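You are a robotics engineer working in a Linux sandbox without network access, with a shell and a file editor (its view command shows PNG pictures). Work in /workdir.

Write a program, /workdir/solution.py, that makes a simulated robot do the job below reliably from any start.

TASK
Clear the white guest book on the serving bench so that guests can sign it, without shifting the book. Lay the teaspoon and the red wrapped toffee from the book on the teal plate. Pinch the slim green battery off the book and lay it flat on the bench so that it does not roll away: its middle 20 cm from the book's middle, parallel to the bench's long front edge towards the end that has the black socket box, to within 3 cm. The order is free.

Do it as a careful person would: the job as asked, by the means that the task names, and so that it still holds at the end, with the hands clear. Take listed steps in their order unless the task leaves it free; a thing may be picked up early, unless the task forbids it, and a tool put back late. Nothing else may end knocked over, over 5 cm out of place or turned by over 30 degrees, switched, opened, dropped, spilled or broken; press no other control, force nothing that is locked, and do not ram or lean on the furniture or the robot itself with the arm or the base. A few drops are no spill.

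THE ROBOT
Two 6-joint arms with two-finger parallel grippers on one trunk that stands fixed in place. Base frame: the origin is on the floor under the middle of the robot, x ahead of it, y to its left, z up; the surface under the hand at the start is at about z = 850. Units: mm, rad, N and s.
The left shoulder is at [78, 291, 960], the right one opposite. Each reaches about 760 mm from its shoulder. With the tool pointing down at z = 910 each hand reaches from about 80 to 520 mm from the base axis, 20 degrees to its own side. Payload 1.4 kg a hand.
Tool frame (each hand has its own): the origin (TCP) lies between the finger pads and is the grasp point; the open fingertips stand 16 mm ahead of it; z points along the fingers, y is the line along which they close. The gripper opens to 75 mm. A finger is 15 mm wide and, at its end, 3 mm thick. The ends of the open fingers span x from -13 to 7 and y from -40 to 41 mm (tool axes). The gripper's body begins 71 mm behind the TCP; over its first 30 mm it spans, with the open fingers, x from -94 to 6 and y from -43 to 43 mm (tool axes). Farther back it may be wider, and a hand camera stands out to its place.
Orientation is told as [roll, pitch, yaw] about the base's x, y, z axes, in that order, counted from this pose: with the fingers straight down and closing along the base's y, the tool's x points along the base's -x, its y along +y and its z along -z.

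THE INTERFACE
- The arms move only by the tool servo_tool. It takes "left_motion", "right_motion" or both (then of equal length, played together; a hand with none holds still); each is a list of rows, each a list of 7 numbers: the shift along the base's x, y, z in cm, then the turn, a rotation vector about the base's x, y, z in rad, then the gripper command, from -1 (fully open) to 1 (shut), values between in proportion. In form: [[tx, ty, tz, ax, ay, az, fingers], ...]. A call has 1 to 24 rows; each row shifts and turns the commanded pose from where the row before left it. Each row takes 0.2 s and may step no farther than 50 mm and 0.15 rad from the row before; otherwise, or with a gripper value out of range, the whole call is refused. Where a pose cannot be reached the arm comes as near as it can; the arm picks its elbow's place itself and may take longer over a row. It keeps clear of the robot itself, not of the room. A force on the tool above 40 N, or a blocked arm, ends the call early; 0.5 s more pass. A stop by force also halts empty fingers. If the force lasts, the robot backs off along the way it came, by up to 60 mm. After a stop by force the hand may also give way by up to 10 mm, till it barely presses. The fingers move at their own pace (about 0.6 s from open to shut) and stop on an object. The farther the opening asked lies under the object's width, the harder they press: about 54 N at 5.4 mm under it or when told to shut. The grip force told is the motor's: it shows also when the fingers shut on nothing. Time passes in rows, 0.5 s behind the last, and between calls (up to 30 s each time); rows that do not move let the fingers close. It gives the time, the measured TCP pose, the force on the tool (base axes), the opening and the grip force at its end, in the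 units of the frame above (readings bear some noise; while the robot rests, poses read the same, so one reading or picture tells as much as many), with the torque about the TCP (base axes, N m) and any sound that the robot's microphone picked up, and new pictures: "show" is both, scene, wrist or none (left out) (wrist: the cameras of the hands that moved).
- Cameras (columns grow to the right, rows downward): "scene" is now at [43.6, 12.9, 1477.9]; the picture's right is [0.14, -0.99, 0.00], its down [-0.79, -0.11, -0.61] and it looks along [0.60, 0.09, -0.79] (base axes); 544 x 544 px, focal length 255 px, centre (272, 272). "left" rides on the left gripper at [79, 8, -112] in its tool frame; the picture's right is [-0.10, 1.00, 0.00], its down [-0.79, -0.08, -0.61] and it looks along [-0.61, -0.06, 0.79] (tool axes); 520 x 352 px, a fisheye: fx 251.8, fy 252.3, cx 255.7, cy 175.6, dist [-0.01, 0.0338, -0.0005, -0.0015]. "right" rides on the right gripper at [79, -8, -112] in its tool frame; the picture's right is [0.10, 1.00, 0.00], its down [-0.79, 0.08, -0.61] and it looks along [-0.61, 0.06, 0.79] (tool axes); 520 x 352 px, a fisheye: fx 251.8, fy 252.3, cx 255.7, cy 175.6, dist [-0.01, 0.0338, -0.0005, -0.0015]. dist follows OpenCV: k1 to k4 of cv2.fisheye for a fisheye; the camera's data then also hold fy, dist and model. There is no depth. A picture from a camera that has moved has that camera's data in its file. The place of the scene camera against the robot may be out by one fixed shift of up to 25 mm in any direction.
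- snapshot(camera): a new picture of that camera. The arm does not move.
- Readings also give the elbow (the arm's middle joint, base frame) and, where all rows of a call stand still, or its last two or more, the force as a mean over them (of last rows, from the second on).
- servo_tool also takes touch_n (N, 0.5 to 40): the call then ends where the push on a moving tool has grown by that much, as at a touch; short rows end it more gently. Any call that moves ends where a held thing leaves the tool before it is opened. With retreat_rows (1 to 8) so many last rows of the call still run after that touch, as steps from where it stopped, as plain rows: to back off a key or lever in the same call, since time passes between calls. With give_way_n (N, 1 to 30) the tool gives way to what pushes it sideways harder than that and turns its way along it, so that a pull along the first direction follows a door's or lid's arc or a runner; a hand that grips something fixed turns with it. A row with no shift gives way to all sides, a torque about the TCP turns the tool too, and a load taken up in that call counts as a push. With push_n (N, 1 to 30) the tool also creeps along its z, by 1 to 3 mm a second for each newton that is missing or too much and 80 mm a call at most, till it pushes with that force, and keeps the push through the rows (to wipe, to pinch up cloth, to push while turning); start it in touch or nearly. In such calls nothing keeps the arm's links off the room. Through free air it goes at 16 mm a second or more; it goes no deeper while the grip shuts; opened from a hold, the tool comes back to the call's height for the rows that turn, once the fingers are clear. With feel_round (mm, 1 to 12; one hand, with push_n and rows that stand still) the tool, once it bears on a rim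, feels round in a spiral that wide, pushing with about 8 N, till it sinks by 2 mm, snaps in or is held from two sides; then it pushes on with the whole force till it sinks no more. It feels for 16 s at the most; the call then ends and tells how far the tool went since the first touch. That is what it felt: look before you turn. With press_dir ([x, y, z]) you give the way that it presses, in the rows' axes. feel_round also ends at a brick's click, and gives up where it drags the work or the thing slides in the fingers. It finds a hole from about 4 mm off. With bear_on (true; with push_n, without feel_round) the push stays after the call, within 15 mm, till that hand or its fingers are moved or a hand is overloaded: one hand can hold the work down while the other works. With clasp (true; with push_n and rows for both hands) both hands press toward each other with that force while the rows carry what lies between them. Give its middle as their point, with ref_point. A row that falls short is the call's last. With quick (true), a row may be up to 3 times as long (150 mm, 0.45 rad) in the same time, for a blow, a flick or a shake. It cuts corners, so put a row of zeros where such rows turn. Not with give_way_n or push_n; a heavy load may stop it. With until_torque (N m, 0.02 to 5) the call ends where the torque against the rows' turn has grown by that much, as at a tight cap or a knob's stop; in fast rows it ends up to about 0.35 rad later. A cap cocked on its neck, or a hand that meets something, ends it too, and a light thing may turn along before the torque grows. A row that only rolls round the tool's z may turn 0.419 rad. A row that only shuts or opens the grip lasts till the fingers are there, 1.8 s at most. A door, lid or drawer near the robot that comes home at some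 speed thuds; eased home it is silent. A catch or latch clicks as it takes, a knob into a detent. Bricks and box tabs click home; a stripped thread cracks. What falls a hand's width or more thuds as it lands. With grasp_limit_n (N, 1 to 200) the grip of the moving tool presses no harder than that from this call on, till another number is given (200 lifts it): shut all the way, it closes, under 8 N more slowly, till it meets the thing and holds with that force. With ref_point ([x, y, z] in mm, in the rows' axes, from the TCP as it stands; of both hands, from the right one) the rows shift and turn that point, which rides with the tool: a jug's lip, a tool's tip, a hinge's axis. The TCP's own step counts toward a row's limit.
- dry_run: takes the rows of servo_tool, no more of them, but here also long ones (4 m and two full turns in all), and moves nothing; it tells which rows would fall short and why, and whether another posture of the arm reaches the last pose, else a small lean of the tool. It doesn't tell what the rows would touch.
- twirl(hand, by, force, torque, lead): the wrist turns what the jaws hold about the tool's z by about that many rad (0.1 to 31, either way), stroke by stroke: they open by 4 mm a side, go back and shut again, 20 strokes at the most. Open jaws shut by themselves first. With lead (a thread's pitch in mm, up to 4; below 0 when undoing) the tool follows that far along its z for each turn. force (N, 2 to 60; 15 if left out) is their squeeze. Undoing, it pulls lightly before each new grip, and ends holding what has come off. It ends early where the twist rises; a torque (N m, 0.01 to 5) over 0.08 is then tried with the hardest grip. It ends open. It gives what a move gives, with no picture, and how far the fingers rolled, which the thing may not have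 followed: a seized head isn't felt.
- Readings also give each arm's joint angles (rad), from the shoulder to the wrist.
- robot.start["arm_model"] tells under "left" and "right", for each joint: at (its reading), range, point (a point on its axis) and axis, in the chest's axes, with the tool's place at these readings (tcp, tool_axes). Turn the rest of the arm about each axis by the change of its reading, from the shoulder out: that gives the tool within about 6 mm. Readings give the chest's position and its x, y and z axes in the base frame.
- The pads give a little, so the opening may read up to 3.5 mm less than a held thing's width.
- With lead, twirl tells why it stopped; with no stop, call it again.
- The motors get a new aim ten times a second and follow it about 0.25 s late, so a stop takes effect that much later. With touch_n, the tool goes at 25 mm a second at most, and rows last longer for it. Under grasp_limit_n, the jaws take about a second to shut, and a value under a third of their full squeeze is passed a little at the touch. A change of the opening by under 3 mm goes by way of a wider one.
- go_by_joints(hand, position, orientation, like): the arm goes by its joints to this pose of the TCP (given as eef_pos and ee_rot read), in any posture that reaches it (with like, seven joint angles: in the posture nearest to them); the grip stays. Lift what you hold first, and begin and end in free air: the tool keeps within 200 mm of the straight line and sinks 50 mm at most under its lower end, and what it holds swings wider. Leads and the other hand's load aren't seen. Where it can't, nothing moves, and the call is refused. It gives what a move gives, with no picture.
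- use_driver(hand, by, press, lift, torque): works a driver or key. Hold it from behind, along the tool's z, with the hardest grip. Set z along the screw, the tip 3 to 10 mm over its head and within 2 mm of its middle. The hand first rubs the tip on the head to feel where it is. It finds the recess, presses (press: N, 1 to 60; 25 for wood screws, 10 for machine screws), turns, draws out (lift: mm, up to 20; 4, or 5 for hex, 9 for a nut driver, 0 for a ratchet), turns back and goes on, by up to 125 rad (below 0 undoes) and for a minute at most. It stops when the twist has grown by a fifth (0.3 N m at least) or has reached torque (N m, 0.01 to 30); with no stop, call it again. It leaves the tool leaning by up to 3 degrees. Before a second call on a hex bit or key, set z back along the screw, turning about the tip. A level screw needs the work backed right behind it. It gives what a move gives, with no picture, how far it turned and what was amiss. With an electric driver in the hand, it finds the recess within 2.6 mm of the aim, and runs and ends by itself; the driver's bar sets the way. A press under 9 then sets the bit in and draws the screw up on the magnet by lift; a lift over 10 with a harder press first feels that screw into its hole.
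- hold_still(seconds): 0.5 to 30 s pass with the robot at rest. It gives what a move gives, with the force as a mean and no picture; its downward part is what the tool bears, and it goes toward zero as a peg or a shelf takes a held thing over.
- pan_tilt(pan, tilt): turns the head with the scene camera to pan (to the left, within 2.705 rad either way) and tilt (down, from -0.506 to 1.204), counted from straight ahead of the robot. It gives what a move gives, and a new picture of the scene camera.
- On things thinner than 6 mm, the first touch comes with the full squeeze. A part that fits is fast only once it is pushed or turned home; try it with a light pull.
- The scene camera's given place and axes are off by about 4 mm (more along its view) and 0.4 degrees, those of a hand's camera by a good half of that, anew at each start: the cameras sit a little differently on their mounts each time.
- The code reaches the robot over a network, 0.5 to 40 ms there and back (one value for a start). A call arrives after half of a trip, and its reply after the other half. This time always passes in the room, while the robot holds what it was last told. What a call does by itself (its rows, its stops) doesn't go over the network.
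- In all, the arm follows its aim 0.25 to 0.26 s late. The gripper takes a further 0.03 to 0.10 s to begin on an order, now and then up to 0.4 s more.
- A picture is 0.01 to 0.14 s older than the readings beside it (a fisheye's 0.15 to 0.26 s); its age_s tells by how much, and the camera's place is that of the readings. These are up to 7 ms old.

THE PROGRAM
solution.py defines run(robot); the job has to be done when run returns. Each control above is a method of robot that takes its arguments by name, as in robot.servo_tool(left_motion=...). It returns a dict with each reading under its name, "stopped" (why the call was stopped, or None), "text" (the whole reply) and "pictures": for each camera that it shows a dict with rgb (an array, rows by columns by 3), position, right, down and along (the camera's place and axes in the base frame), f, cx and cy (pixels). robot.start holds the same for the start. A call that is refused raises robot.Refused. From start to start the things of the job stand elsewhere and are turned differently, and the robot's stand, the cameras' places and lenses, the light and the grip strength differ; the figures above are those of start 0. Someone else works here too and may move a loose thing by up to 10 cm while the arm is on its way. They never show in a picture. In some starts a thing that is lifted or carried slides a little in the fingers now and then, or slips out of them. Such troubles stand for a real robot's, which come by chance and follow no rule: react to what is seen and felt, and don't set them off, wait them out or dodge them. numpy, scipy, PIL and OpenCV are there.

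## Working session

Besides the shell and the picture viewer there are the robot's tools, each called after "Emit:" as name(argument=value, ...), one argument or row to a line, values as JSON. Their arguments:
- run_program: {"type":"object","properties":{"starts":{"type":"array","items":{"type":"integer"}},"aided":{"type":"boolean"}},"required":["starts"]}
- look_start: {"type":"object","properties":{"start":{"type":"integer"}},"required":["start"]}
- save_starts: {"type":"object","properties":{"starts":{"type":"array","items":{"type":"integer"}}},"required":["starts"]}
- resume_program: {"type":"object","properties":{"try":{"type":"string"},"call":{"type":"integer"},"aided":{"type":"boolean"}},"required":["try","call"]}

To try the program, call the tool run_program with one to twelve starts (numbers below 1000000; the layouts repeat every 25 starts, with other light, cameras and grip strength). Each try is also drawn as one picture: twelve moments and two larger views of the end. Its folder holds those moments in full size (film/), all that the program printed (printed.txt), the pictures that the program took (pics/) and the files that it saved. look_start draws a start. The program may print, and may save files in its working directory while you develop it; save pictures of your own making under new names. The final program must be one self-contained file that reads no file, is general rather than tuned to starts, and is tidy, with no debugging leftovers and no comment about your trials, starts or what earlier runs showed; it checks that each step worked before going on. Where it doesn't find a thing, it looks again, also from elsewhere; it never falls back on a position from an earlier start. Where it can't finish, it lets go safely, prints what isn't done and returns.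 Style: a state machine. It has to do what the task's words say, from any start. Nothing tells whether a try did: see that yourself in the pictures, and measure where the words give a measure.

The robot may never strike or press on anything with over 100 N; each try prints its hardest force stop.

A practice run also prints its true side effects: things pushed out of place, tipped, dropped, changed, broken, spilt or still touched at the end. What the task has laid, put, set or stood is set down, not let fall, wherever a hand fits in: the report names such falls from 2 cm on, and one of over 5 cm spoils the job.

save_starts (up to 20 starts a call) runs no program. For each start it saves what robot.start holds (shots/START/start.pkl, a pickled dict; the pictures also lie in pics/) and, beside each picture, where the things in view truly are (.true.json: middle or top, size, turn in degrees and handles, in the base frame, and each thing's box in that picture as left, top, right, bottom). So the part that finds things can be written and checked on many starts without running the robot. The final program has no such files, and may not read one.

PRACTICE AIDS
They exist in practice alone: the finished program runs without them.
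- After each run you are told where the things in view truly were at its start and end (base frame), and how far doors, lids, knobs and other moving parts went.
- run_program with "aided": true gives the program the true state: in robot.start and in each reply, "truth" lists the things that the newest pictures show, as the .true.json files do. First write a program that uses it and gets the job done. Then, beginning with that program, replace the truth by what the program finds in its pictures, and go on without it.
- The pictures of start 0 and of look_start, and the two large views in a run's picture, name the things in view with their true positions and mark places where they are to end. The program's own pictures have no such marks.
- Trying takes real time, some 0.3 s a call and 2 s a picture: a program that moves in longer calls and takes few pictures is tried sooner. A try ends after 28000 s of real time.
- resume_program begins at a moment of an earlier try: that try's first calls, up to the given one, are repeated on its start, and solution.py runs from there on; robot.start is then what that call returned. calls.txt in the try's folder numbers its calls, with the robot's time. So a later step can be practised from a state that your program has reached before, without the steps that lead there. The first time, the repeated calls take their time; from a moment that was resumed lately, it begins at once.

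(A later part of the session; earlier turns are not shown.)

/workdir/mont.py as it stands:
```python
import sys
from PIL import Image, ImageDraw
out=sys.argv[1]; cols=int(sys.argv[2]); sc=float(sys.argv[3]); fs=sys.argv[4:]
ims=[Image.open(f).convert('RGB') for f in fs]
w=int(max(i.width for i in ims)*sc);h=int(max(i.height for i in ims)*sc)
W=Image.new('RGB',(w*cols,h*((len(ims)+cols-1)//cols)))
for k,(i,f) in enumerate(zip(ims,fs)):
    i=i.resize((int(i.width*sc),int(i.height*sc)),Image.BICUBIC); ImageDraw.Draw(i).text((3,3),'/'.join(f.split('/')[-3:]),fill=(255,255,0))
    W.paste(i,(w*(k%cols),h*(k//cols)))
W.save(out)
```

View /workdir/pics/m.png

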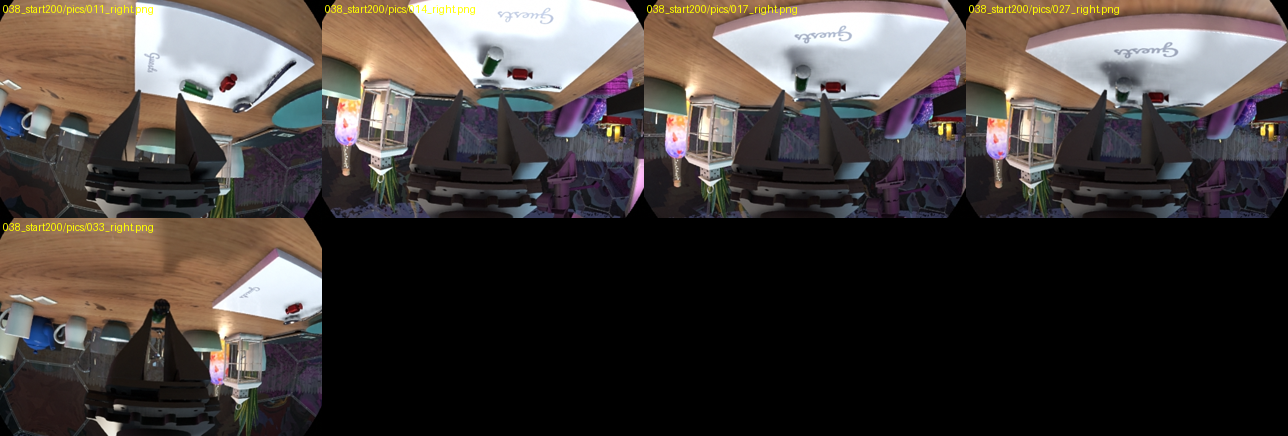

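Emit:
run_program(
  starts=[212,213,214,215,216,217,218,219,220,221,222,223],
)

```text
start 212: the program ran to its end; ended at 216 s after 123 calls; force stops 0; side effects: none; picture: runs/039_start212/film.png
truly, at the start (base frame, mm): teaspoon middle [470.0, 99.0, 868.0], turned 0.0 degrees; side plate middle [411.0, 283.0, 860.0], turned 10.0 degrees; wrapped toffee middle [470.0, 44.0, 867.0], turned 0.0 degrees; aa battery middle [470.0, -31.0, 868.0], turned 0.0 degrees; serving bench left end top [460.0, 50.0, 850.0], turned 0.0 degrees; tea bag middle [625.0, -390.0, 853.0]; tea bag middle [615.0, -465.0, 853.0]; top serving bench drawer middle [607.0, -250.0, 660.0], slid to 0.0 (shut 0.0, open 638.0); guest book middle [470.0, 29.0, 855.0], turned 0.0 degrees; mug middle [680.0, -540.0, 897.0], turned -110.0 degrees; milk jug middle [780.0, -380.0, 900.0], turned -100.0 degrees; sugar bowl middle [800.0, -230.0, 878.0], turned 0.0 degrees; kitchen scale tare button middle [624.0, 340.0, 869.0], slid to -0.0 (shut 0.0, open 2.0); mug middle [660.0, -670.0, 897.0], turned -60.0 degrees
truly, at the end (base frame, mm): teaspoon middle [419.0, 283.0, 863.0], turned -1.0 degrees; side plate middle [411.0, 283.0, 860.0], turned 10.0 degrees; wrapped toffee middle [412.0, 238.0, 862.0], turned 0.0 degrees; aa battery middle [476.0, -174.0, 857.0], turned 0.0 degrees; serving bench left end top [460.0, 50.0, 850.0], turned 0.0 degrees; tea bag middle [615.0, -465.0, 853.0]; tea bag middle [625.0, -390.0, 853.0]; mug middle [680.0, -540.0, 897.0], turned -110.0 degrees; mug middle [660.0, -670.0, 897.0], turned -60.0 degrees; kitchen scale middle [710.0, 395.0, 859.0], turned -90.0 degrees
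truly, parts that move: top serving bench drawer slides from 0 (shut) to 638 (open) mm: 0 at the start, 0 to 0 on the way, 0 at the end; kitchen scale tare button slides from 0 (shut) to 2 (open) mm: -0 at the start, -0 to -0 on the way, -0 at the end; white lantern door turns from 0 (shut) to 120 (open) degrees: 0 at the start, 0 to 0 on the way, 0 at the end; white lantern carry ring turns from 0 (shut) to 95 (open) degrees: 0 at the start, 0 to 0 on the way, 0 at the end; left serving bench door turns from 0 (shut) to 108 (open) degrees: 0 at the start, 0 to 0 on the way, 0 at the end
Done: the book is clear and all things are in place.

start 213: the program ran to its end; ended at 307 s after 159 calls; force stops 0; side effects: none; picture: runs/039_start213/film.png
truly, at the start (base frame, mm): teaspoon middle [558.0, 102.0, 868.0], turned 0.0 degrees; side plate middle [546.0, 273.0, 860.0], turned 87.0 degrees; wrapped toffee middle [558.0, 47.0, 867.0], turned 0.0 degrees; aa battery middle [558.0, -28.0, 868.0], turned 0.0 degrees; serving bench left end top [560.0, 50.0, 850.0], turned 0.0 degrees; tea bag middle [725.0, -390.0, 853.0]; tea bag middle [715.0, -465.0, 853.0]; guest book middle [558.0, 32.0, 855.0], turned 0.0 degrees; top serving bench drawer middle [707.0, -250.0, 660.0], slid to 0.0 (shut 0.0, open 638.0); mug middle [780.0, -540.0, 897.0], turned -110.0 degrees
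truly, at the end (base frame, mm): teaspoon middle [553.0, 274.0, 863.0], turned 0.0 degrees; side plate middle [546.0, 273.0, 860.0], turned 87.0 degrees; wrapped toffee middle [550.0, 227.0, 862.0], turned 0.0 degrees; aa battery middle [564.0, -169.0, 857.0], turned -1.0 degrees; serving bench left end top [560.0, 50.0, 850.0], turned 0.0 degrees; tea bag middle [715.0, -465.0, 853.0]
truly, parts that move: top serving bench drawer slides from 0 (shut) to 638 (open) mm: 0 at the start, 0 to 0 on the way, 0 at the end; white lantern door turns from 0 (shut) to 120 (open) degrees: 0 at the start, 0 to 0 on the way, 0 at the end; kitchen scale tare button slides from 0 (shut) to 2 (open) mm: -0 at the start, -0 to -0 on the way, -0 at the end; white lantern carry ring turns from 0 (shut) to 95 (open) degrees: 0 at the start, 0 to 0 on the way, 0 at the end; left serving bench door turns from 0 (shut) to 108 (open) degrees: 0 at the start, 0 to 0 on the way, 0 at the end
carry: stopped in row 8 (left hand): the held thing left the tool; the commanded pose is now the measured one
Done: the book is clear and all things are in place.

start 214: the program ran to its end; ended at 226 s after 128 calls; force stops 0; side effects: none; picture: runs/039_start214/film.png
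truly, at the start (base frame, mm): teaspoon middle [525.0, 51.0, 868.0], turned 0.0 degrees; side plate middle [476.0, 251.0, 860.0], turned -151.0 degrees; wrapped toffee middle [525.0, -4.0, 867.0], turned 0.0 degrees; aa battery middle [525.0, -79.0, 868.0], turned 0.0 degrees; serving bench left end top [510.0, 0.0, 850.0], turned 0.0 degrees; guest book middle [525.0, -19.0, 855.0], turned 0.0 degrees
truly, at the end (base frame, mm): teaspoon middle [486.0, 254.0, 864.0], turned -1.0 degrees; side plate middle [476.0, 251.0, 860.0], turned -151.0 degrees; wrapped toffee middle [480.0, 206.0, 862.0], turned 0.0 degrees; aa battery middle [531.0, -221.0, 857.0], turned -1.0 degrees; serving bench left end top [510.0, 0.0, 850.0], turned 0.0 degrees; tea bag middle [665.0, -515.0, 853.0]; tea bag middle [675.0, -440.0, 853.0]
truly, parts that move: top serving bench drawer slides from 0 (shut) to 638 (open) mm: 0 at the start, 0 to 0 on the way, 0 at the end; white lantern door turns from 0 (shut) to 120 (open) degrees: 0 at the start, 0 to 0 on the way, 0 at the end; kitchen scale tare button slides from 0 (shut) to 2 (open) mm: -0 at the start, -0 to -0 on the way, -0 at the end; white lantern carry ring turns from 0 (shut) to 95 (open) degrees: 0 at the start, 0 to 0 on the way, 0 at the end; left serving bench door turns from 0 (shut) to 108 (open) degrees: 0 at the start, 0 to 0 on the way, 0 at the end
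Done: the book is clear and all things are in place.

start 215: the program ran to its end; ended at 237 s after 136 calls; force stops 0; side effects: none; picture: runs/039_start215/film.png
truly, at the start (base frame, mm): teaspoon middle [535.0, 137.0, 868.0], turned 0.0 degrees; side plate middle [518.0, 299.0, 860.0], turned -96.0 degrees; wrapped toffee middle [535.0, 82.0, 867.0], turned 0.0 degrees; aa battery middle [535.0, 7.0, 868.0], turned 0.0 degrees; serving bench left end top [510.0, 50.0, 850.0], turned 0.0 degrees; tea bag middle [675.0, -390.0, 853.0]; tea bag middle [665.0, -465.0, 853.0]; guest book middle [535.0, 67.0, 855.0], turned 0.0 degrees; top serving bench drawer middle [657.0, -250.0, 660.0], slid to 0.0 (shut 0.0, open 638.0); mug middle [730.0, -540.0, 897.0], turned -110.0 degrees; milk jug middle [830.0, -380.0, 900.0], turned -100.0 degrees
truly, at the end (base frame, mm): teaspoon middle [527.0, 300.0, 863.0], turned -1.0 degrees; side plate middle [518.0, 299.0, 860.0], turned -96.0 degrees; wrapped toffee middle [521.0, 254.0, 862.0], turned -1.0 degrees; aa battery middle [539.0, -132.0, 857.0], turned -11.0 degrees; serving bench left end top [510.0, 50.0, 850.0], turned 0.0 degrees; tea bag middle [665.0, -465.0, 853.0]; tea bag middle [675.0, -390.0, 853.0]; kitchen scale tare button middle [674.0, 340.0, 869.0], slid to -0.0 (shut 0.0, open 2.0)
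truly, parts that move: top serving bench drawer slides from 0 (shut) to 638 (open) mm: 0 at the start, 0 to 0 on the way, 0 at the end; kitchen scale tare button slides from 0 (shut) to 2 (open) mm: -0 at the start, -0 to -0 on the way, -0 at the end; white lantern door turns from 0 (shut) to 120 (open) degrees: 0 at the start, 0 to 0 on the way, 0 at the end; white lantern carry ring turns from 0 (shut) to 95 (open) degrees: 0 at the start, 0 to 0 on the way, 0 at the end; left serving bench door turns from 0 (shut) to 108 (open) degrees: 0 at the start, 0 to 0 on the way, 0 at the end
Done: the book is clear and all things are in place.

start 216: the program ran to its end; ended at 274 s after 148 calls; force stops 0; side effects: none; picture: runs/039_start216/film.png
truly, at the start (base frame, mm): teaspoon middle [459.0, 104.0, 868.0], turned 0.0 degrees; side plate middle [432.0, 258.0, 860.0], turned 177.0 degrees; wrapped toffee middle [459.0, 49.0, 867.0], turned 0.0 degrees; aa battery middle [459.0, -26.0, 868.0], turned 0.0 degrees; serving bench left end top [460.0, 50.0, 850.0], turned 0.0 degrees; tea bag middle [625.0, -390.0, 853.0]; tea bag middle [615.0, -465.0, 853.0]; top serving bench drawer middle [607.0, -250.0, 660.0], slid to 0.0 (shut 0.0, open 638.0); guest book middle [459.0, 34.0, 855.0], turned 0.0 degrees; mug middle [680.0, -540.0, 897.0], turned -110.0 degrees; milk jug middle [780.0, -380.0, 900.0], turned -100.0 degrees; sugar bowl middle [800.0, -230.0, 878.0], turned 0.0 degrees; mug middle [660.0, -670.0, 897.0], turned -60.0 degrees; kitchen scale tare button middle [624.0, 340.0, 869.0], slid to -0.0 (shut 0.0, open 2.0)
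truly, at the end (base frame, mm): teaspoon middle [440.0, 259.0, 863.0], turned -3.0 degrees; side plate middle [432.0, 258.0, 860.0], turned 177.0 degrees; wrapped toffee middle [433.0, 213.0, 862.0], turned 0.0 degrees; aa battery middle [464.0, -167.0, 857.0], turned 1.0 degrees; serving bench left end top [460.0, 50.0, 850.0], turned 0.0 degrees; tea bag middle [615.0, -465.0, 853.0]; tea bag middle [625.0, -390.0, 853.0]; mug middle [680.0, -540.0, 897.0], turned -110.0 degrees; mug middle [660.0, -670.0, 897.0], turned -60.0 degrees; kitchen scale middle [710.0, 395.0, 859.0], turned -90.0 degrees
truly, parts that move: top serving bench drawer slides from 0 (shut) to 638 (open) mm: 0 at the start, 0 to 0 on the way, 0 at the end; kitchen scale tare button slides from 0 (shut) to 2 (open) mm: -0 at the start, -0 to -0 on the way, -0 at the end; white lantern door turns from 0 (shut) to 120 (open) degrees: 0 at the start, 0 to 0 on the way, 0 at the end; white lantern carry ring turns from 0 (shut) to 95 (open) degrees: 0 at the start, 0 to 0 on the way, 0 at the end; left serving bench door turns from 0 (shut) to 108 (open) degrees: 0 at the start, 0 to 0 on the way, 0 at the end
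carry: stopped in row 7 (left hand): the held thing left the tool; the commanded pose is now the measured one
Done: the book is clear and all things are in place.

start 217: the program ran to its end; ended at 259 s after 146 calls; force stops 0; side effects: none; picture: runs/039_start217/film.png
truly, at the start (base frame, mm): teaspoon middle [564.0, 50.0, 868.0], turned 0.0 degrees; side plate middle [548.0, 222.0, 860.0], turned 84.0 degrees; wrapped toffee middle [564.0, -5.0, 867.0], turned 0.0 degrees; aa battery middle [564.0, -80.0, 868.0], turned 0.0 degrees; serving bench left end top [560.0, 0.0, 850.0], turned 0.0 degrees; guest book middle [564.0, -20.0, 855.0], turned 0.0 degrees
truly, at the end (base frame, mm): teaspoon middle [560.0, 221.0, 864.0], turned 1.0 degrees; side plate middle [548.0, 222.0, 860.0], turned 84.0 degrees; wrapped toffee middle [553.0, 177.0, 862.0], turned 0.0 degrees; aa battery middle [570.0, -220.0, 857.0], turned 1.0 degrees; serving bench left end top [560.0, 0.0, 850.0], turned 0.0 degrees
truly, parts that move: top serving bench drawer slides from 0 (shut) to 638 (open) mm: 0 at the start, 0 to 0 on the way, 0 at the end; white lantern door turns from 0 (shut) to 120 (open) degrees: 0 at the start, 0 to 0 on the way, 0 at the end; kitchen scale tare button slides from 0 (shut) to 2 (open) mm: -0 at the start, -0 to -0 on the way, -0 at the end; white lantern carry ring turns from 0 (shut) to 95 (open) degrees: 0 at the start, 0 to 0 on the way, 0 at the end; left serving bench door turns from 0 (shut) to 108 (open) degrees: 0 at the start, 0 to 0 on the way, 0 at the end
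Done: the book is clear and all things are in place.

start 218: the program ran to its end; ended at 219 s after 124 calls; force stops 0; side effects: none; picture: runs/039_start218/film.png
truly, at the start (base frame, mm): teaspoon middle [488.0, 58.0, 868.0], turned 0.0 degrees; side plate middle [473.0, 226.0, 860.0], turned 1.0 degrees; wrapped toffee middle [488.0, 3.0, 867.0], turned 0.0 degrees; aa battery middle [488.0, -72.0, 868.0], turned 0.0 degrees; serving bench left end top [460.0, 0.0, 850.0], turned 0.0 degrees; guest book middle [488.0, -12.0, 855.0], turned 0.0 degrees; kitchen scale tare button middle [624.0, 290.0, 869.0], slid to -0.0 (shut 0.0, open 2.0); kitchen scale middle [710.0, 345.0, 859.0], turned -90.0 degrees
truly, at the end (base frame, mm): teaspoon middle [482.0, 227.0, 863.0], turned -1.0 degrees; side plate middle [473.0, 226.0, 860.0], turned 1.0 degrees; wrapped toffee middle [474.0, 180.0, 862.0], turned 0.0 degrees; aa battery middle [494.0, -213.0, 857.0], turned 0.0 degrees; serving bench left end top [460.0, 0.0, 850.0], turned 0.0 degrees; tea bag middle [615.0, -515.0, 853.0]; tea bag middle [625.0, -440.0, 853.0]; kitchen scale tare button middle [624.0, 290.0, 869.0], slid to -0.0 (shut 0.0, open 2.0); mug middle [680.0, -590.0, 897.0], turned -110.0 degrees; mug middle [660.0, -720.0, 897.0], turned -60.0 degrees; kitchen scale middle [710.0, 345.0, 859.0], turned -90.0 degrees
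truly, parts that move: kitchen scale tare button slides from 0 (shut) to 2 (open) mm: -0 at the start, -0 to -0 on the way, -0 at the end; top serving bench drawer slides from 0 (shut) to 638 (open) mm: 0 at the start, 0 to 0 on the way, 0 at the end; white lantern door turns from 0 (shut) to 120 (open) degrees: 0 at the start, 0 to 0 on the way, 0 at the end; white lantern carry ring turns from 0 (shut) to 95 (open) degrees: 0 at the start, 0 to 0 on the way, 0 at the end; left serving bench door turns from 0 (shut) to 108 (open) degrees: 0 at the start, 0 to 0 on the way, 0 at the end
Done: the book is clear and all things are in place.

start 219: the program ran to its end; ended at 220 s after 122 calls; force stops 0; side effects: none; picture: runs/039_start219/film.png
truly, at the start (base frame, mm): teaspoon middle [512.0, 95.0, 868.0], turned 0.0 degrees; side plate middle [520.0, 240.0, 860.0], turned 0.0 degrees; wrapped toffee middle [512.0, 40.0, 867.0], turned 0.0 degrees; aa battery middle [512.0, -35.0, 868.0], turned 0.0 degrees; serving bench left end top [510.0, 0.0, 850.0], turned 0.0 degrees; tea bag middle [675.0, -440.0, 853.0]; guest book middle [512.0, 25.0, 855.0], turned 0.0 degrees; tea bag middle [665.0, -515.0, 853.0]; top serving bench drawer middle [657.0, -300.0, 660.0], slid to 0.0 (shut 0.0, open 638.0); mug middle [730.0, -590.0, 897.0], turned -110.0 degrees
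truly, at the end (base frame, mm): teaspoon middle [529.0, 241.0, 863.0], turned -1.0 degrees; side plate middle [520.0, 240.0, 860.0], turned 0.0 degrees; wrapped toffee middle [521.0, 193.0, 862.0], turned -1.0 degrees; aa battery middle [513.0, -176.0, 857.0], turned -1.0 degrees; serving bench left end top [510.0, 0.0, 850.0], turned 0.0 degrees; tea bag middle [665.0, -515.0, 853.0]; tea bag middle [675.0, -440.0, 853.0]
truly, parts that move: top serving bench drawer slides from 0 (shut) to 638 (open) mm: 0 at the start, 0 to 0 on the way, 0 at the end; kitchen scale tare button slides from 0 (shut) to 2 (open) mm: -0 at the start, -0 to -0 on the way, -0 at the end; white lantern door turns from 0 (shut) to 120 (open) degrees: 0 at the start, 0 to 0 on the way, 0 at the end; white lantern carry ring turns from 0 (shut) to 95 (open) degrees: 0 at the start, 0 to 0 on the way, 0 at the end; left serving bench door turns from 0 (shut) to 108 (open) degrees: 0 at the start, 0 to 0 on the way, 0 at the end
Done: the book is clear and all things are in place.

start 220: the program ran to its end; ended at 403 s after 195 calls; force stops 0; side effects: none; picture: runs/039_start220/film.png
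truly, at the start (base frame, mm): teaspoon middle [586.0, 12.0, 868.0], turned 0.0 degrees; side plate middle [537.0, 209.0, 860.0], turned 137.0 degrees; wrapped toffee middle [586.0, -43.0, 867.0], turned 0.0 degrees; aa battery middle [586.0, -118.0, 868.0], turned 0.0 degrees; serving bench left end top [560.0, -50.0, 850.0], turned 0.0 degrees; guest book middle [586.0, -58.0, 855.0], turned 0.0 degrees
truly, at the end (base frame, mm): teaspoon middle [546.0, 210.0, 863.0], turned 0.0 degrees; side plate middle [537.0, 209.0, 860.0], turned 137.0 degrees; wrapped toffee middle [541.0, 164.0, 862.0], turned -2.0 degrees; aa battery middle [583.0, -260.0, 857.0], turned -180.0 degrees; serving bench left end top [560.0, -50.0, 850.0], turned 0.0 degrees
truly, parts that move: white lantern door turns from 0 (shut) to 120 (open) degrees: 0 at the start, 0 to 0 on the way, 0 at the end; top serving bench drawer slides from 0 (shut) to 638 (open) mm: 0 at the start, 0 to 0 on the way, 0 at the end; kitchen scale tare button slides from 0 (shut) to 2 (open) mm: -0 at the start, -0 to -0 on the way, -0 at the end; white lantern carry ring turns from 0 (shut) to 95 (open) degrees: 0 at the start, 0 to 0 on the way, 0 at the end; left serving bench door turns from 0 (shut) to 108 (open) degrees: 0 at the start, 0 to 0 on the way, 0 at the end
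pinch: the fingers missed the battery
carry: stopped in row 15 (left hand): the held thing left the tool; the commanded pose is now the measured one
Done: the book is clear and all things are in place.

start 221: the program ran to its end; ended at 211 s after 120 calls; force stops 0; side effects: none; picture: runs/039_start221/film.png
truly, at the start (base frame, mm): teaspoon middle [564.0, 91.0, 868.0], turned 0.0 degrees; side plate middle [549.0, 260.0, 860.0], turned 73.0 degrees; wrapped toffee middle [564.0, 36.0, 867.0], turned 0.0 degrees; aa battery middle [564.0, -39.0, 868.0], turned 0.0 degrees; serving bench left end top [560.0, 0.0, 850.0], turned 0.0 degrees; guest book middle [564.0, 21.0, 855.0], turned 0.0 degrees
truly, at the end (base frame, mm): teaspoon middle [558.0, 260.0, 863.0], turned -1.0 degrees; side plate middle [549.0, 260.0, 860.0], turned 73.0 degrees; wrapped toffee middle [551.0, 214.0, 862.0], turned 0.0 degrees; aa battery middle [570.0, -179.0, 857.0], turned -1.0 degrees; serving bench left end top [560.0, 0.0, 850.0], turned 0.0 degrees
truly, parts that move: white lantern door turns from 0 (shut) to 120 (open) degrees: 0 at the start, 0 to 0 on the way, 0 at the end; top serving bench drawer slides from 0 (shut) to 638 (open) mm: 0 at the start, 0 to 0 on the way, 0 at the end; white lantern carry ring turns from 0 (shut) to 95 (open) degrees: 0 at the start, 0 to 0 on the way, 0 at the end; kitchen scale tare button slides from 0 (shut) to 2 (open) mm: -0 at the start, -0 to -0 on the way, -0 at the end; left serving bench door turns from 0 (shut) to 108 (open) degrees: 0 at the start, 0 to 0 on the way, 0 at the end
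Done: the book is clear and all things are in place.

start 222: the program ran to its end; ended at 478 s after 189 calls; force stops 0; side effects: teaspoon doesn't lie flat; teaspoon was let fall 3 cm into its place; picture: runs/039_start222/film.png
truly, at the start (base frame, mm): teaspoon middle [556.0, -3.0, 868.0], turned 0.0 degrees; side plate middle [524.0, 201.0, 860.0], turned 130.0 degrees; wrapped toffee middle [556.0, -58.0, 867.0], turned 0.0 degrees; aa battery middle [556.0, -133.0, 868.0], turned 0.0 degrees; serving bench left end top [560.0, -50.0, 850.0], turned 0.0 degrees; guest book middle [556.0, -73.0, 855.0], turned 0.0 degrees
truly, at the end (base frame, mm): teaspoon middle [527.0, 102.0, 857.0], turned -1.0 degrees; side plate middle [521.0, 196.0, 860.0], turned 135.0 degrees; wrapped toffee middle [525.0, 148.0, 862.0], turned -3.0 degrees; aa battery middle [578.0, -274.0, 857.0], turned -179.0 degrees; serving bench left end top [560.0, -50.0, 850.0], turned 0.0 degrees
truly, parts that move: top serving bench drawer slides from 0 (shut) to 638 (open) mm: 0 at the start, 0 to 0 on the way, 0 at the end; white lantern door turns from 0 (shut) to 120 (open) degrees: 0 at the start, 0 to 0 on the way, 0 at the end; kitchen scale tare button slides from 0 (shut) to 2 (open) mm: -0 at the start, -0 to -0 on the way, -0 at the end; white lantern carry ring turns from 0 (shut) to 95 (open) degrees: 0 at the start, 0 to 0 on the way, 0 at the end; left serving bench door turns from 0 (shut) to 108 (open) degrees: 0 at the start, 0 to 0 on the way, 0 at the end
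carry: stopped in row 18 (left hand): the held thing left the tool; the commanded pose is now the measured one
pinch: the fingers missed the teaspoon
approach: the teaspoon isn't where it was
Not done: teaspoon

start 223: the program ran to its end; ended at 215 s after 121 calls; force stops 0; side effects: none; picture: runs/039_start223/film.png
truly, at the start (base frame, mm): teaspoon middle [455.0, -9.0, 868.0], turned 0.0 degrees; side plate middle [402.0, 209.0, 860.0], turned -178.0 degrees; wrapped toffee middle [455.0, -64.0, 867.0], turned 0.0 degrees; aa battery middle [455.0, -139.0, 868.0], turned 0.0 degrees; serving bench left end top [460.0, -50.0, 850.0], turned 0.0 degrees; guest book middle [455.0, -79.0, 855.0], turned 0.0 degrees; kitchen scale tare button middle [624.0, 240.0, 869.0], slid to -0.0 (shut 0.0, open 2.0); kitchen scale middle [710.0, 295.0, 859.0], turned -90.0 degrees
truly, at the end (base frame, mm): teaspoon middle [411.0, 211.0, 863.0], turned -1.0 degrees; side plate middle [402.0, 209.0, 860.0], turned -178.0 degrees; wrapped toffee middle [405.0, 165.0, 862.0], turned 0.0 degrees; aa battery middle [461.0, -281.0, 857.0], turned -1.0 degrees; serving bench left end top [460.0, -50.0, 850.0], turned 0.0 degrees; tea bag middle [625.0, -490.0, 853.0]; tea bag middle [615.0, -565.0, 853.0]; kitchen scale tare button middle [624.0, 240.0, 869.0], slid to -0.0 (shut 0.0, open 2.0); guest book middle [455.0, -79.0, 855.0], turned 0.0 degrees; mug middle [680.0, -640.0, 897.0], turned -110.0 degrees
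truly, parts that move: kitchen scale tare button slides from 0 (shut) to 2 (open) mm: -0 at the start, -0 to -0 on the way, -0 at the end; top serving bench drawer slides from 0 (shut) to 638 (open) mm: 0 at the start, 0 to 0 on the way, 0 at the end; white lantern door turns from 0 (shut) to 120 (open) degrees: 0 at the start, 0 to 0 on the way, 0 at the end; white lantern carry ring turns from 0 (shut) to 95 (open) degrees: 0 at the start, 0 to 0 on the way, 0 at the end; left serving bench door turns from 0 (shut) to 108 (open) degrees: 0 at the start, 0 to 0 on the way, 0 at the end
Done: the book is clear and all things are in place.
```

```bash
cd /workdir && ls runs/039_start222/pics/*.png | xargs -n1 basename | tr '\n' ' '; echo; grep -n "pan_tilt\|stopped" runs/039_start222/calls.txt | cut -c1-140 | head -30; head -3 runs/039_start222/calls.txt | cut -c1-200
```

```text
000_left.png 000_right.png 000_scene.png 004_scene.png 008_right.png 011_right.png 014_right.png 020_right.png 024_right.png 030_right.png 061_scene.png 065_left.png 068_left.png 074_left.png 077_left.png 079_left.png 082_left.png 084_left.png 086_left.png 097_scene.png 101_left.png 103_left.png 111_left.png 113_left.png 116_left.png 118_left.png 120_left.png 123_left.png 125_left.png 127_left.png 130_left.png 132_left.png 134_left.png 137_left.png 139_left.png 146_scene.png 149_left.png 154_scene.png 155_scene.png 156_scene.png 157_scene.png 159_right.png 164_left.png 169_right.png 175_left.png 177_left.png 184_left.png 189_left.png 207_scene.png 208_scene.png 209_scene.png 210_scene.png 212_right.png 217_left.png 221_right.png 
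3:3 10.6 s pan_tilt
48:48 98.1 s pan_tilt
77:77 161.4 s pan_tilt
119:119 268.8 s pan_tilt
126:126 296.3 s pan_tilt
127:127 300.1 s pan_tilt
128:128 304.1 s pan_tilt
129:129 307.7 s pan_tilt
174:174 418.5 s pan_tilt
175:175 421.4 s pan_tilt
176:176 425.2 s pan_tilt
177:177 428.1 s pan_tilt
1 4.1 s servo_tool
2 9.5 s servo_tool
3 10.6 s pan_tilt
```

View /workdir/runs/039_start222/film.png

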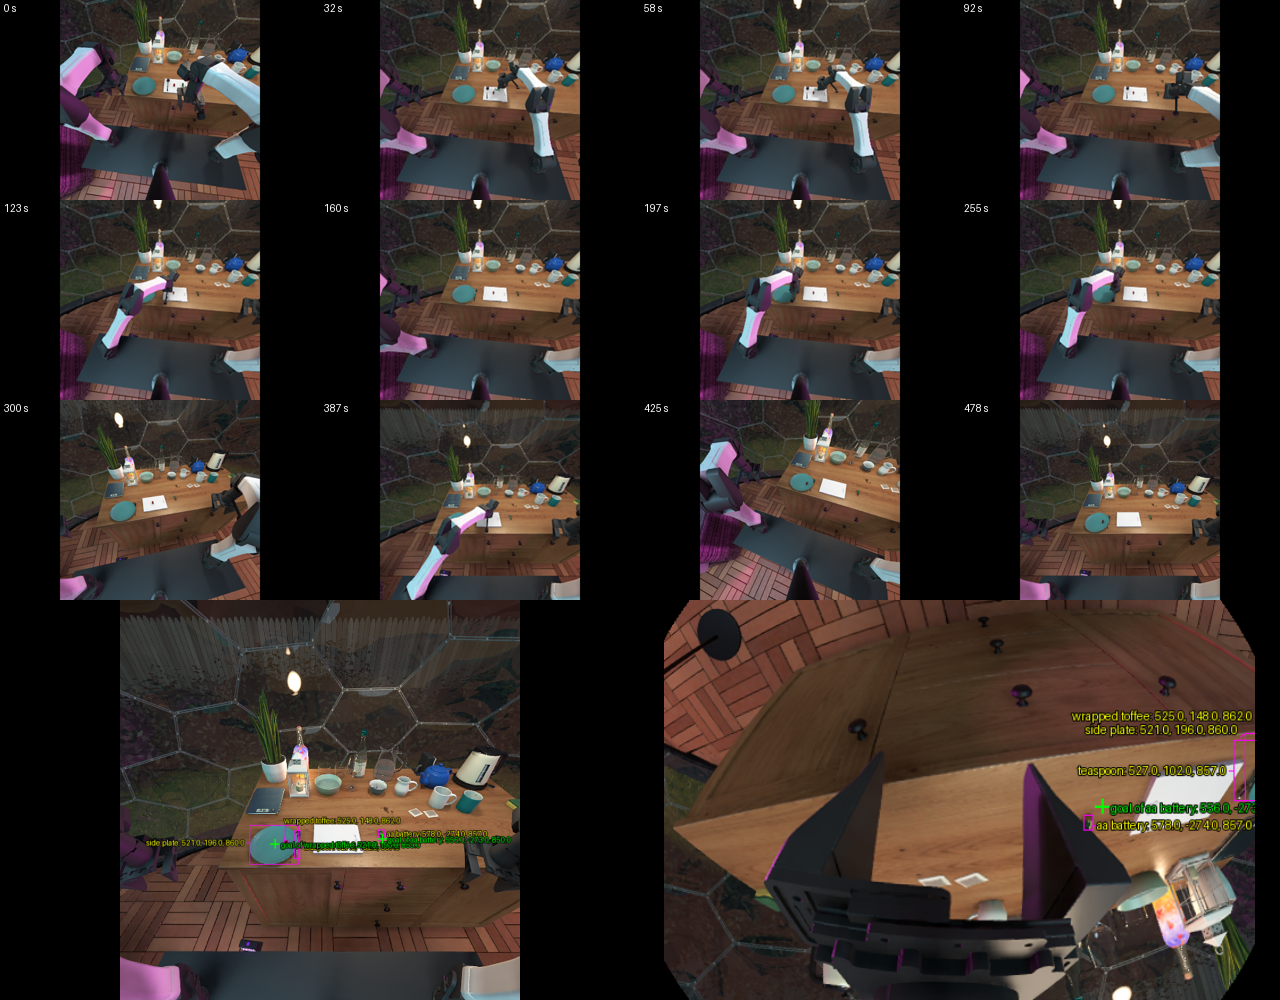

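```bash
cd /workdir && P=runs/039_start222/pics; python3 mont.py pics/m.png 3 0.85 $P/086_left.png $P/101_left.png $P/103_left.png $P/111_left.png $P/125_left.png $P/139_left.png $P/149_left.png $P/164_left.png $P/217_left.png; python3 mont.py pics/m2.png 3 0.85 $P/008_right.png $P/011_right.png $P/014_right.png $P/020_right.png $P/024_right.png $P/030_right.png; python3 - <<'EOF'
from PIL import Image
P='/workdir/runs/039_start222/pics/'
W=Image.new('RGB',(1320,660))
for k,n in enumerate(['004','061','097','146']):
    W.paste(Image.open(P+n+'_scene.png').crop((190,210,410,320)).resize((660,330),Image.BICUBIC),(660*(k%2),330*(k//2)))
W.save('/workdir/pics/s.png')
EOF
```

```text
(no output)
```

View /workdir/pics/m.png

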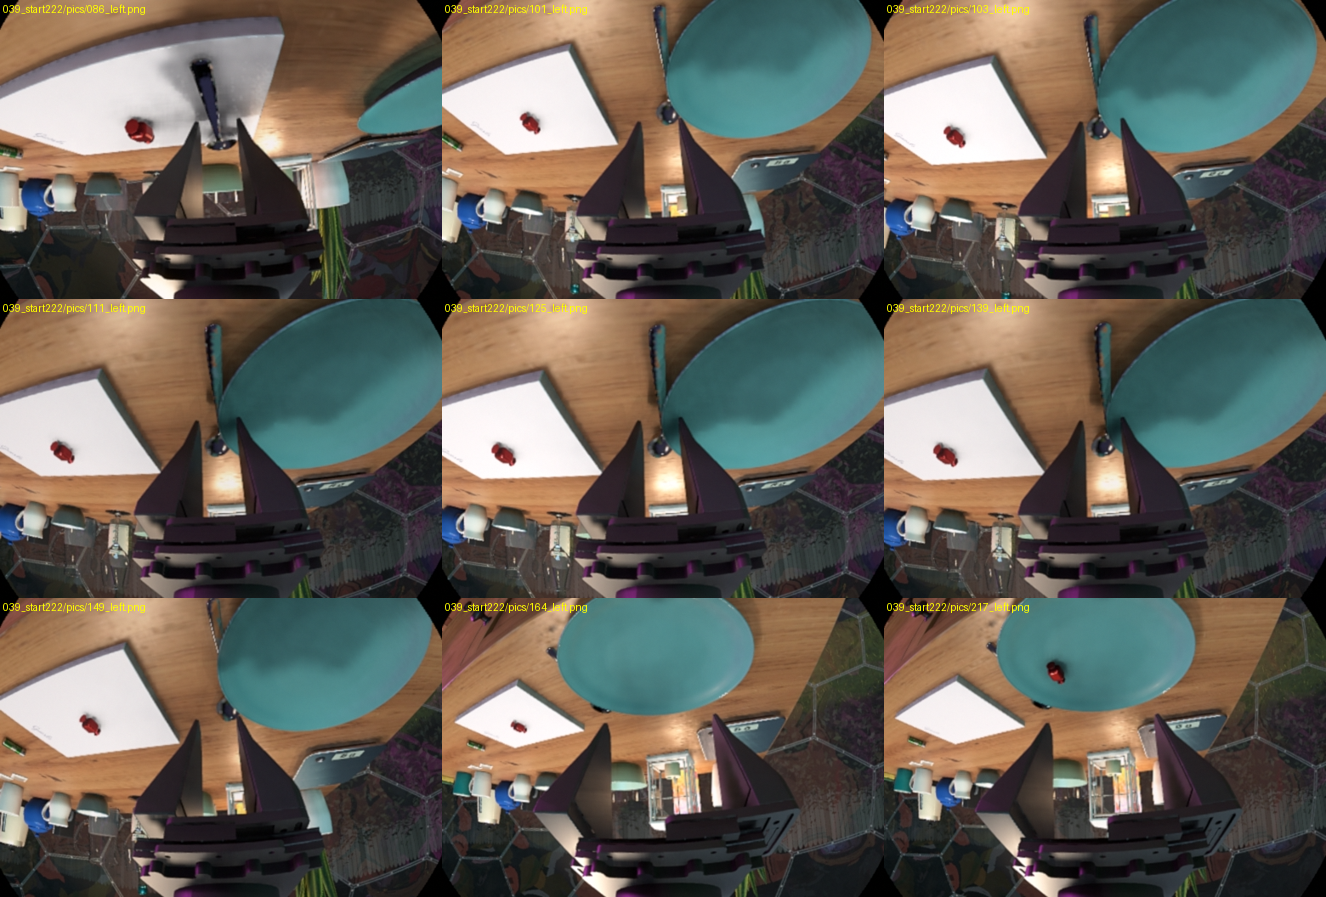

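View /workdir/pics/m2.png

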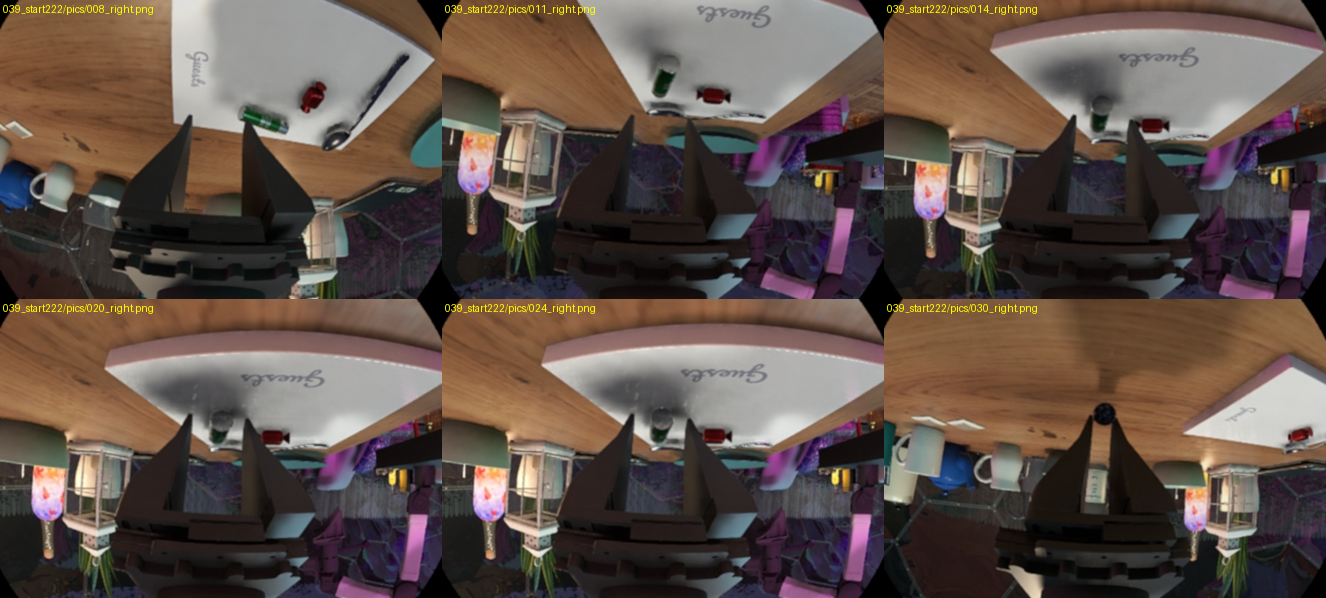

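View /workdir/pics/s.png

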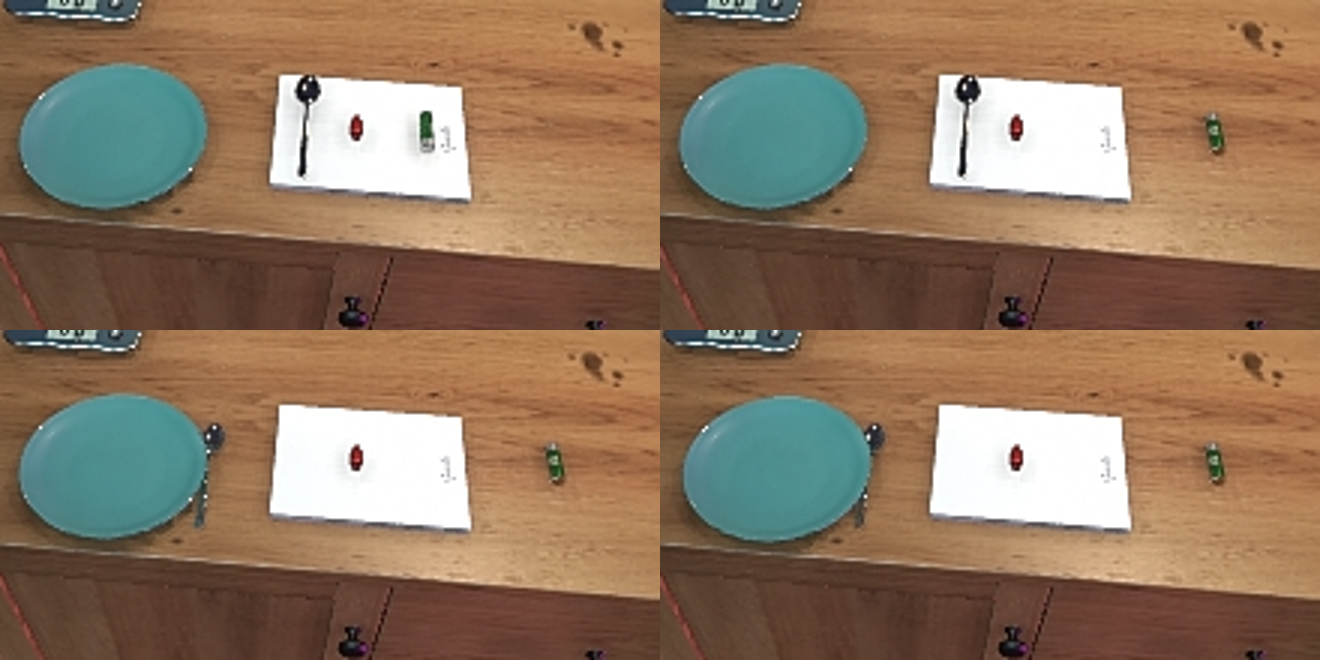

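```bash
cd /workdir && python3 - <<'EOF'
from PIL import Image, ImageDraw
import glob
runs=['038_start207','038_start211','039_start213','039_start216','039_start220']
W=Image.new('RGB',(1320,5*150))
for r,d in enumerate(runs):
    fs=sorted(glob.glob(f'/workdir/runs/{d}/pics/*_scene.png'))[1:]
    for k,f in enumerate(fs[1:5]):
        im=Image.open(f).crop((170,210,400,315)).resize((330,150),Image.BICUBIC); ImageDraw.Draw(im).text((2,2),d[9:]+' '+f[-13:-10],fill=(255,255,0)); W.paste(im,(330*k,150*r))
W.save('/workdir/pics/s.png')
EOF
cat src/x_drop2.py; cat t_cap.py | head -40
```

```text
_carry=Job.carry; _DROPPED=[]; _choose=Job.choose
_WHAT=_WHAT if '_WHAT' in globals() else SPOON
def _only(self):
    for k in KINDS:
        if k is not _WHAT: self.attempts[k]=99
    self.done=lambda k: k is not _WHAT or Job.done(self,k)
    return _choose(self)
Job.choose=_only
def _drop_carry(self):
    arm,L=self.arm,self.layout
    if _DROPPED: return _carry(self)
    _DROPPED.append(1)
    rng=np.random.default_rng(int(abs(self.robot.start['left_eef_pos'][0]*1000+self.robot.start['left_eef_pos'][1]*10))+7)
    goal,start=self.transfer.goal,arm.tcp+arm.tool@self.held_at
    line=np.linspace(start[:2],goal.xy,200); out=outside_book(line,L.book,L.book_yaw); r=distance(line,L.plate)
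    ok=((out>-3)&(out<14)|(r<112))&(r>78)
    spot=line[rng.choice(np.flatnonzero(ok))]
    clear_z=L.top(line[:,None,None]+np.multiply.outer(np.linspace(0,self.kind.stations[-1,0]+15,8),CIRCLE[::4]),self.kind).max()+14
    arm.rise_to(arm.tcp[2]+clear_z-start[2],5)
    tcp,tool=self.goal_pose(clear_z-goal.z); arm.move(tcp+np.r_[spot-goal.xy,0],tool,13)
    arm.set_fingers(arm.gap+10,4); arm.set_fingers(0,4)
    t=self.robot.truth[_N[self.kind.name]]; T=self.robot.truth
    _print('DROP',self.kind.name,'outside book',_f(outside_book(np.array(t['centre'][:2]),np.array(T['guest book']['centre'][:2]),0)),'from plate',_f(distance(t['centre'][:2],T['side plate']['centre'][:2])),t['centre'],t['yaw'],t['tilt'])
    raise Interrupted('test drop')
Job.carry=_drop_carry
import sys,glob,pickle,numpy as np,cv2
from multiprocessing import Pool
from t_align import load,views
def measures(S,view,bat):
    top=S.TopView(view,bat.xy,70,bat.z+6,.5 if isinstance(view,S.HandView) else 1.)
    flipped=S.replace(bat,xy=bat.point(14),yaw=bat.yaw+np.pi)
    def col(th,al,side,h):
        p=S.at_height(th.point(al)+side*S.heading(th.yaw+np.pi/2),th.z+h); c=top.cells(p).astype(np.float32)[None]
        return cv2.remap(top.rgb,c,None,1)[0],cv2.remap(top.clear,c,None,0)[0]
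    out=[]
    for th in (bat,flipped):
        al=np.linspace(-24,-15,8)
        mid=[col(th,al,s,h) for s,h in ((0,10),(-4,9),(4,9))]; l,cl=col(th,al,-14,6); r,cr=col(th,al,14,6)
        g=np.median(np.vstack([col(th,np.linspace(-25,25,20),s,6)[0] for s in (-13,13)]),axis=0)
        m0=(S.distance(mid[0][0],g)*mid[0][1]).mean()
        m1=np.mean([(np.minimum(S.distance(c,l),S.distance(c,r))*k).mean() for c,k in mid])
        out.append((m0,m1))
    return np.array(out)
def work(run):
    S=load('src/b_see.py'); out=[]
    d=pickle.load(open(run+'/log.pkl','rb')); T={t['name']:t for t in d['start']['truth']}
    for i,(n,k,r) in enumerate(d['log']):
        T.update({t['name']:t for t in r.get('truth',[])})
        if n=='pan_tilt':
            L=S.map_bench(r['pictures']['scene'])
            if L is None or S.BATTERY not in L.things: continue
            b=L.things[S.BATTERY]; t=T['aa battery']; off=L.book-T['guest book']['centre'][:2]
            ok=abs(S.wrap(b.yaw-np.radians(t['yaw'])))<1.5
            if not ok: b=S.replace(b,xy=b.point(14),yaw=b.yaw+np.pi)
            v=S.View(r['pictures']['scene']); top=S.TopView(v,(520,0),(300,600),S.BOOK_Z,3.)
            g=np.r_[np.zeros(6),L.book,L.book_yaw,L.plate]; S.align(v,g,np.array([0.01,0.01,12,0.004,0.004,0.0001,.01,.01,.001,.01,.01]),g)
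            out.append(('head',run[5:],i+1,b.z,ok,(b.xy-off-t['centre'][:2]).round(),measures(S,v,b)))
    for e,v,T,side,rep in views(S,run):
        t=T['aa battery']; off=e['state'][6:8]-T['guest book']['centre'][:2]; xy=t['centre'][:2]+off
        if t['centre'][2] not in (868,857) or S.distance(rep[side+'_eef_pos'][:2],xy)>40 or rep[side+'_finger_gap']<20: continue
        b=S.Thing(S.BATTERY,xy,np.radians(t['yaw']),t['centre'][2]-7.); b,sc=S.fit_thing(v,b)
        out.append(('hand',run[5:],e['n'],rep[side+'_eef_pos'][2],True,(b.xy-xy).round(),measures(S,v,b)))
    return out
if __name__=='__main__':
    with Pool(2) as p: res=sum(p.map(work,[r for p in sys.argv[1].split(',') for r in sorted(glob.glob(f'runs/{p}*'))]),[])
```

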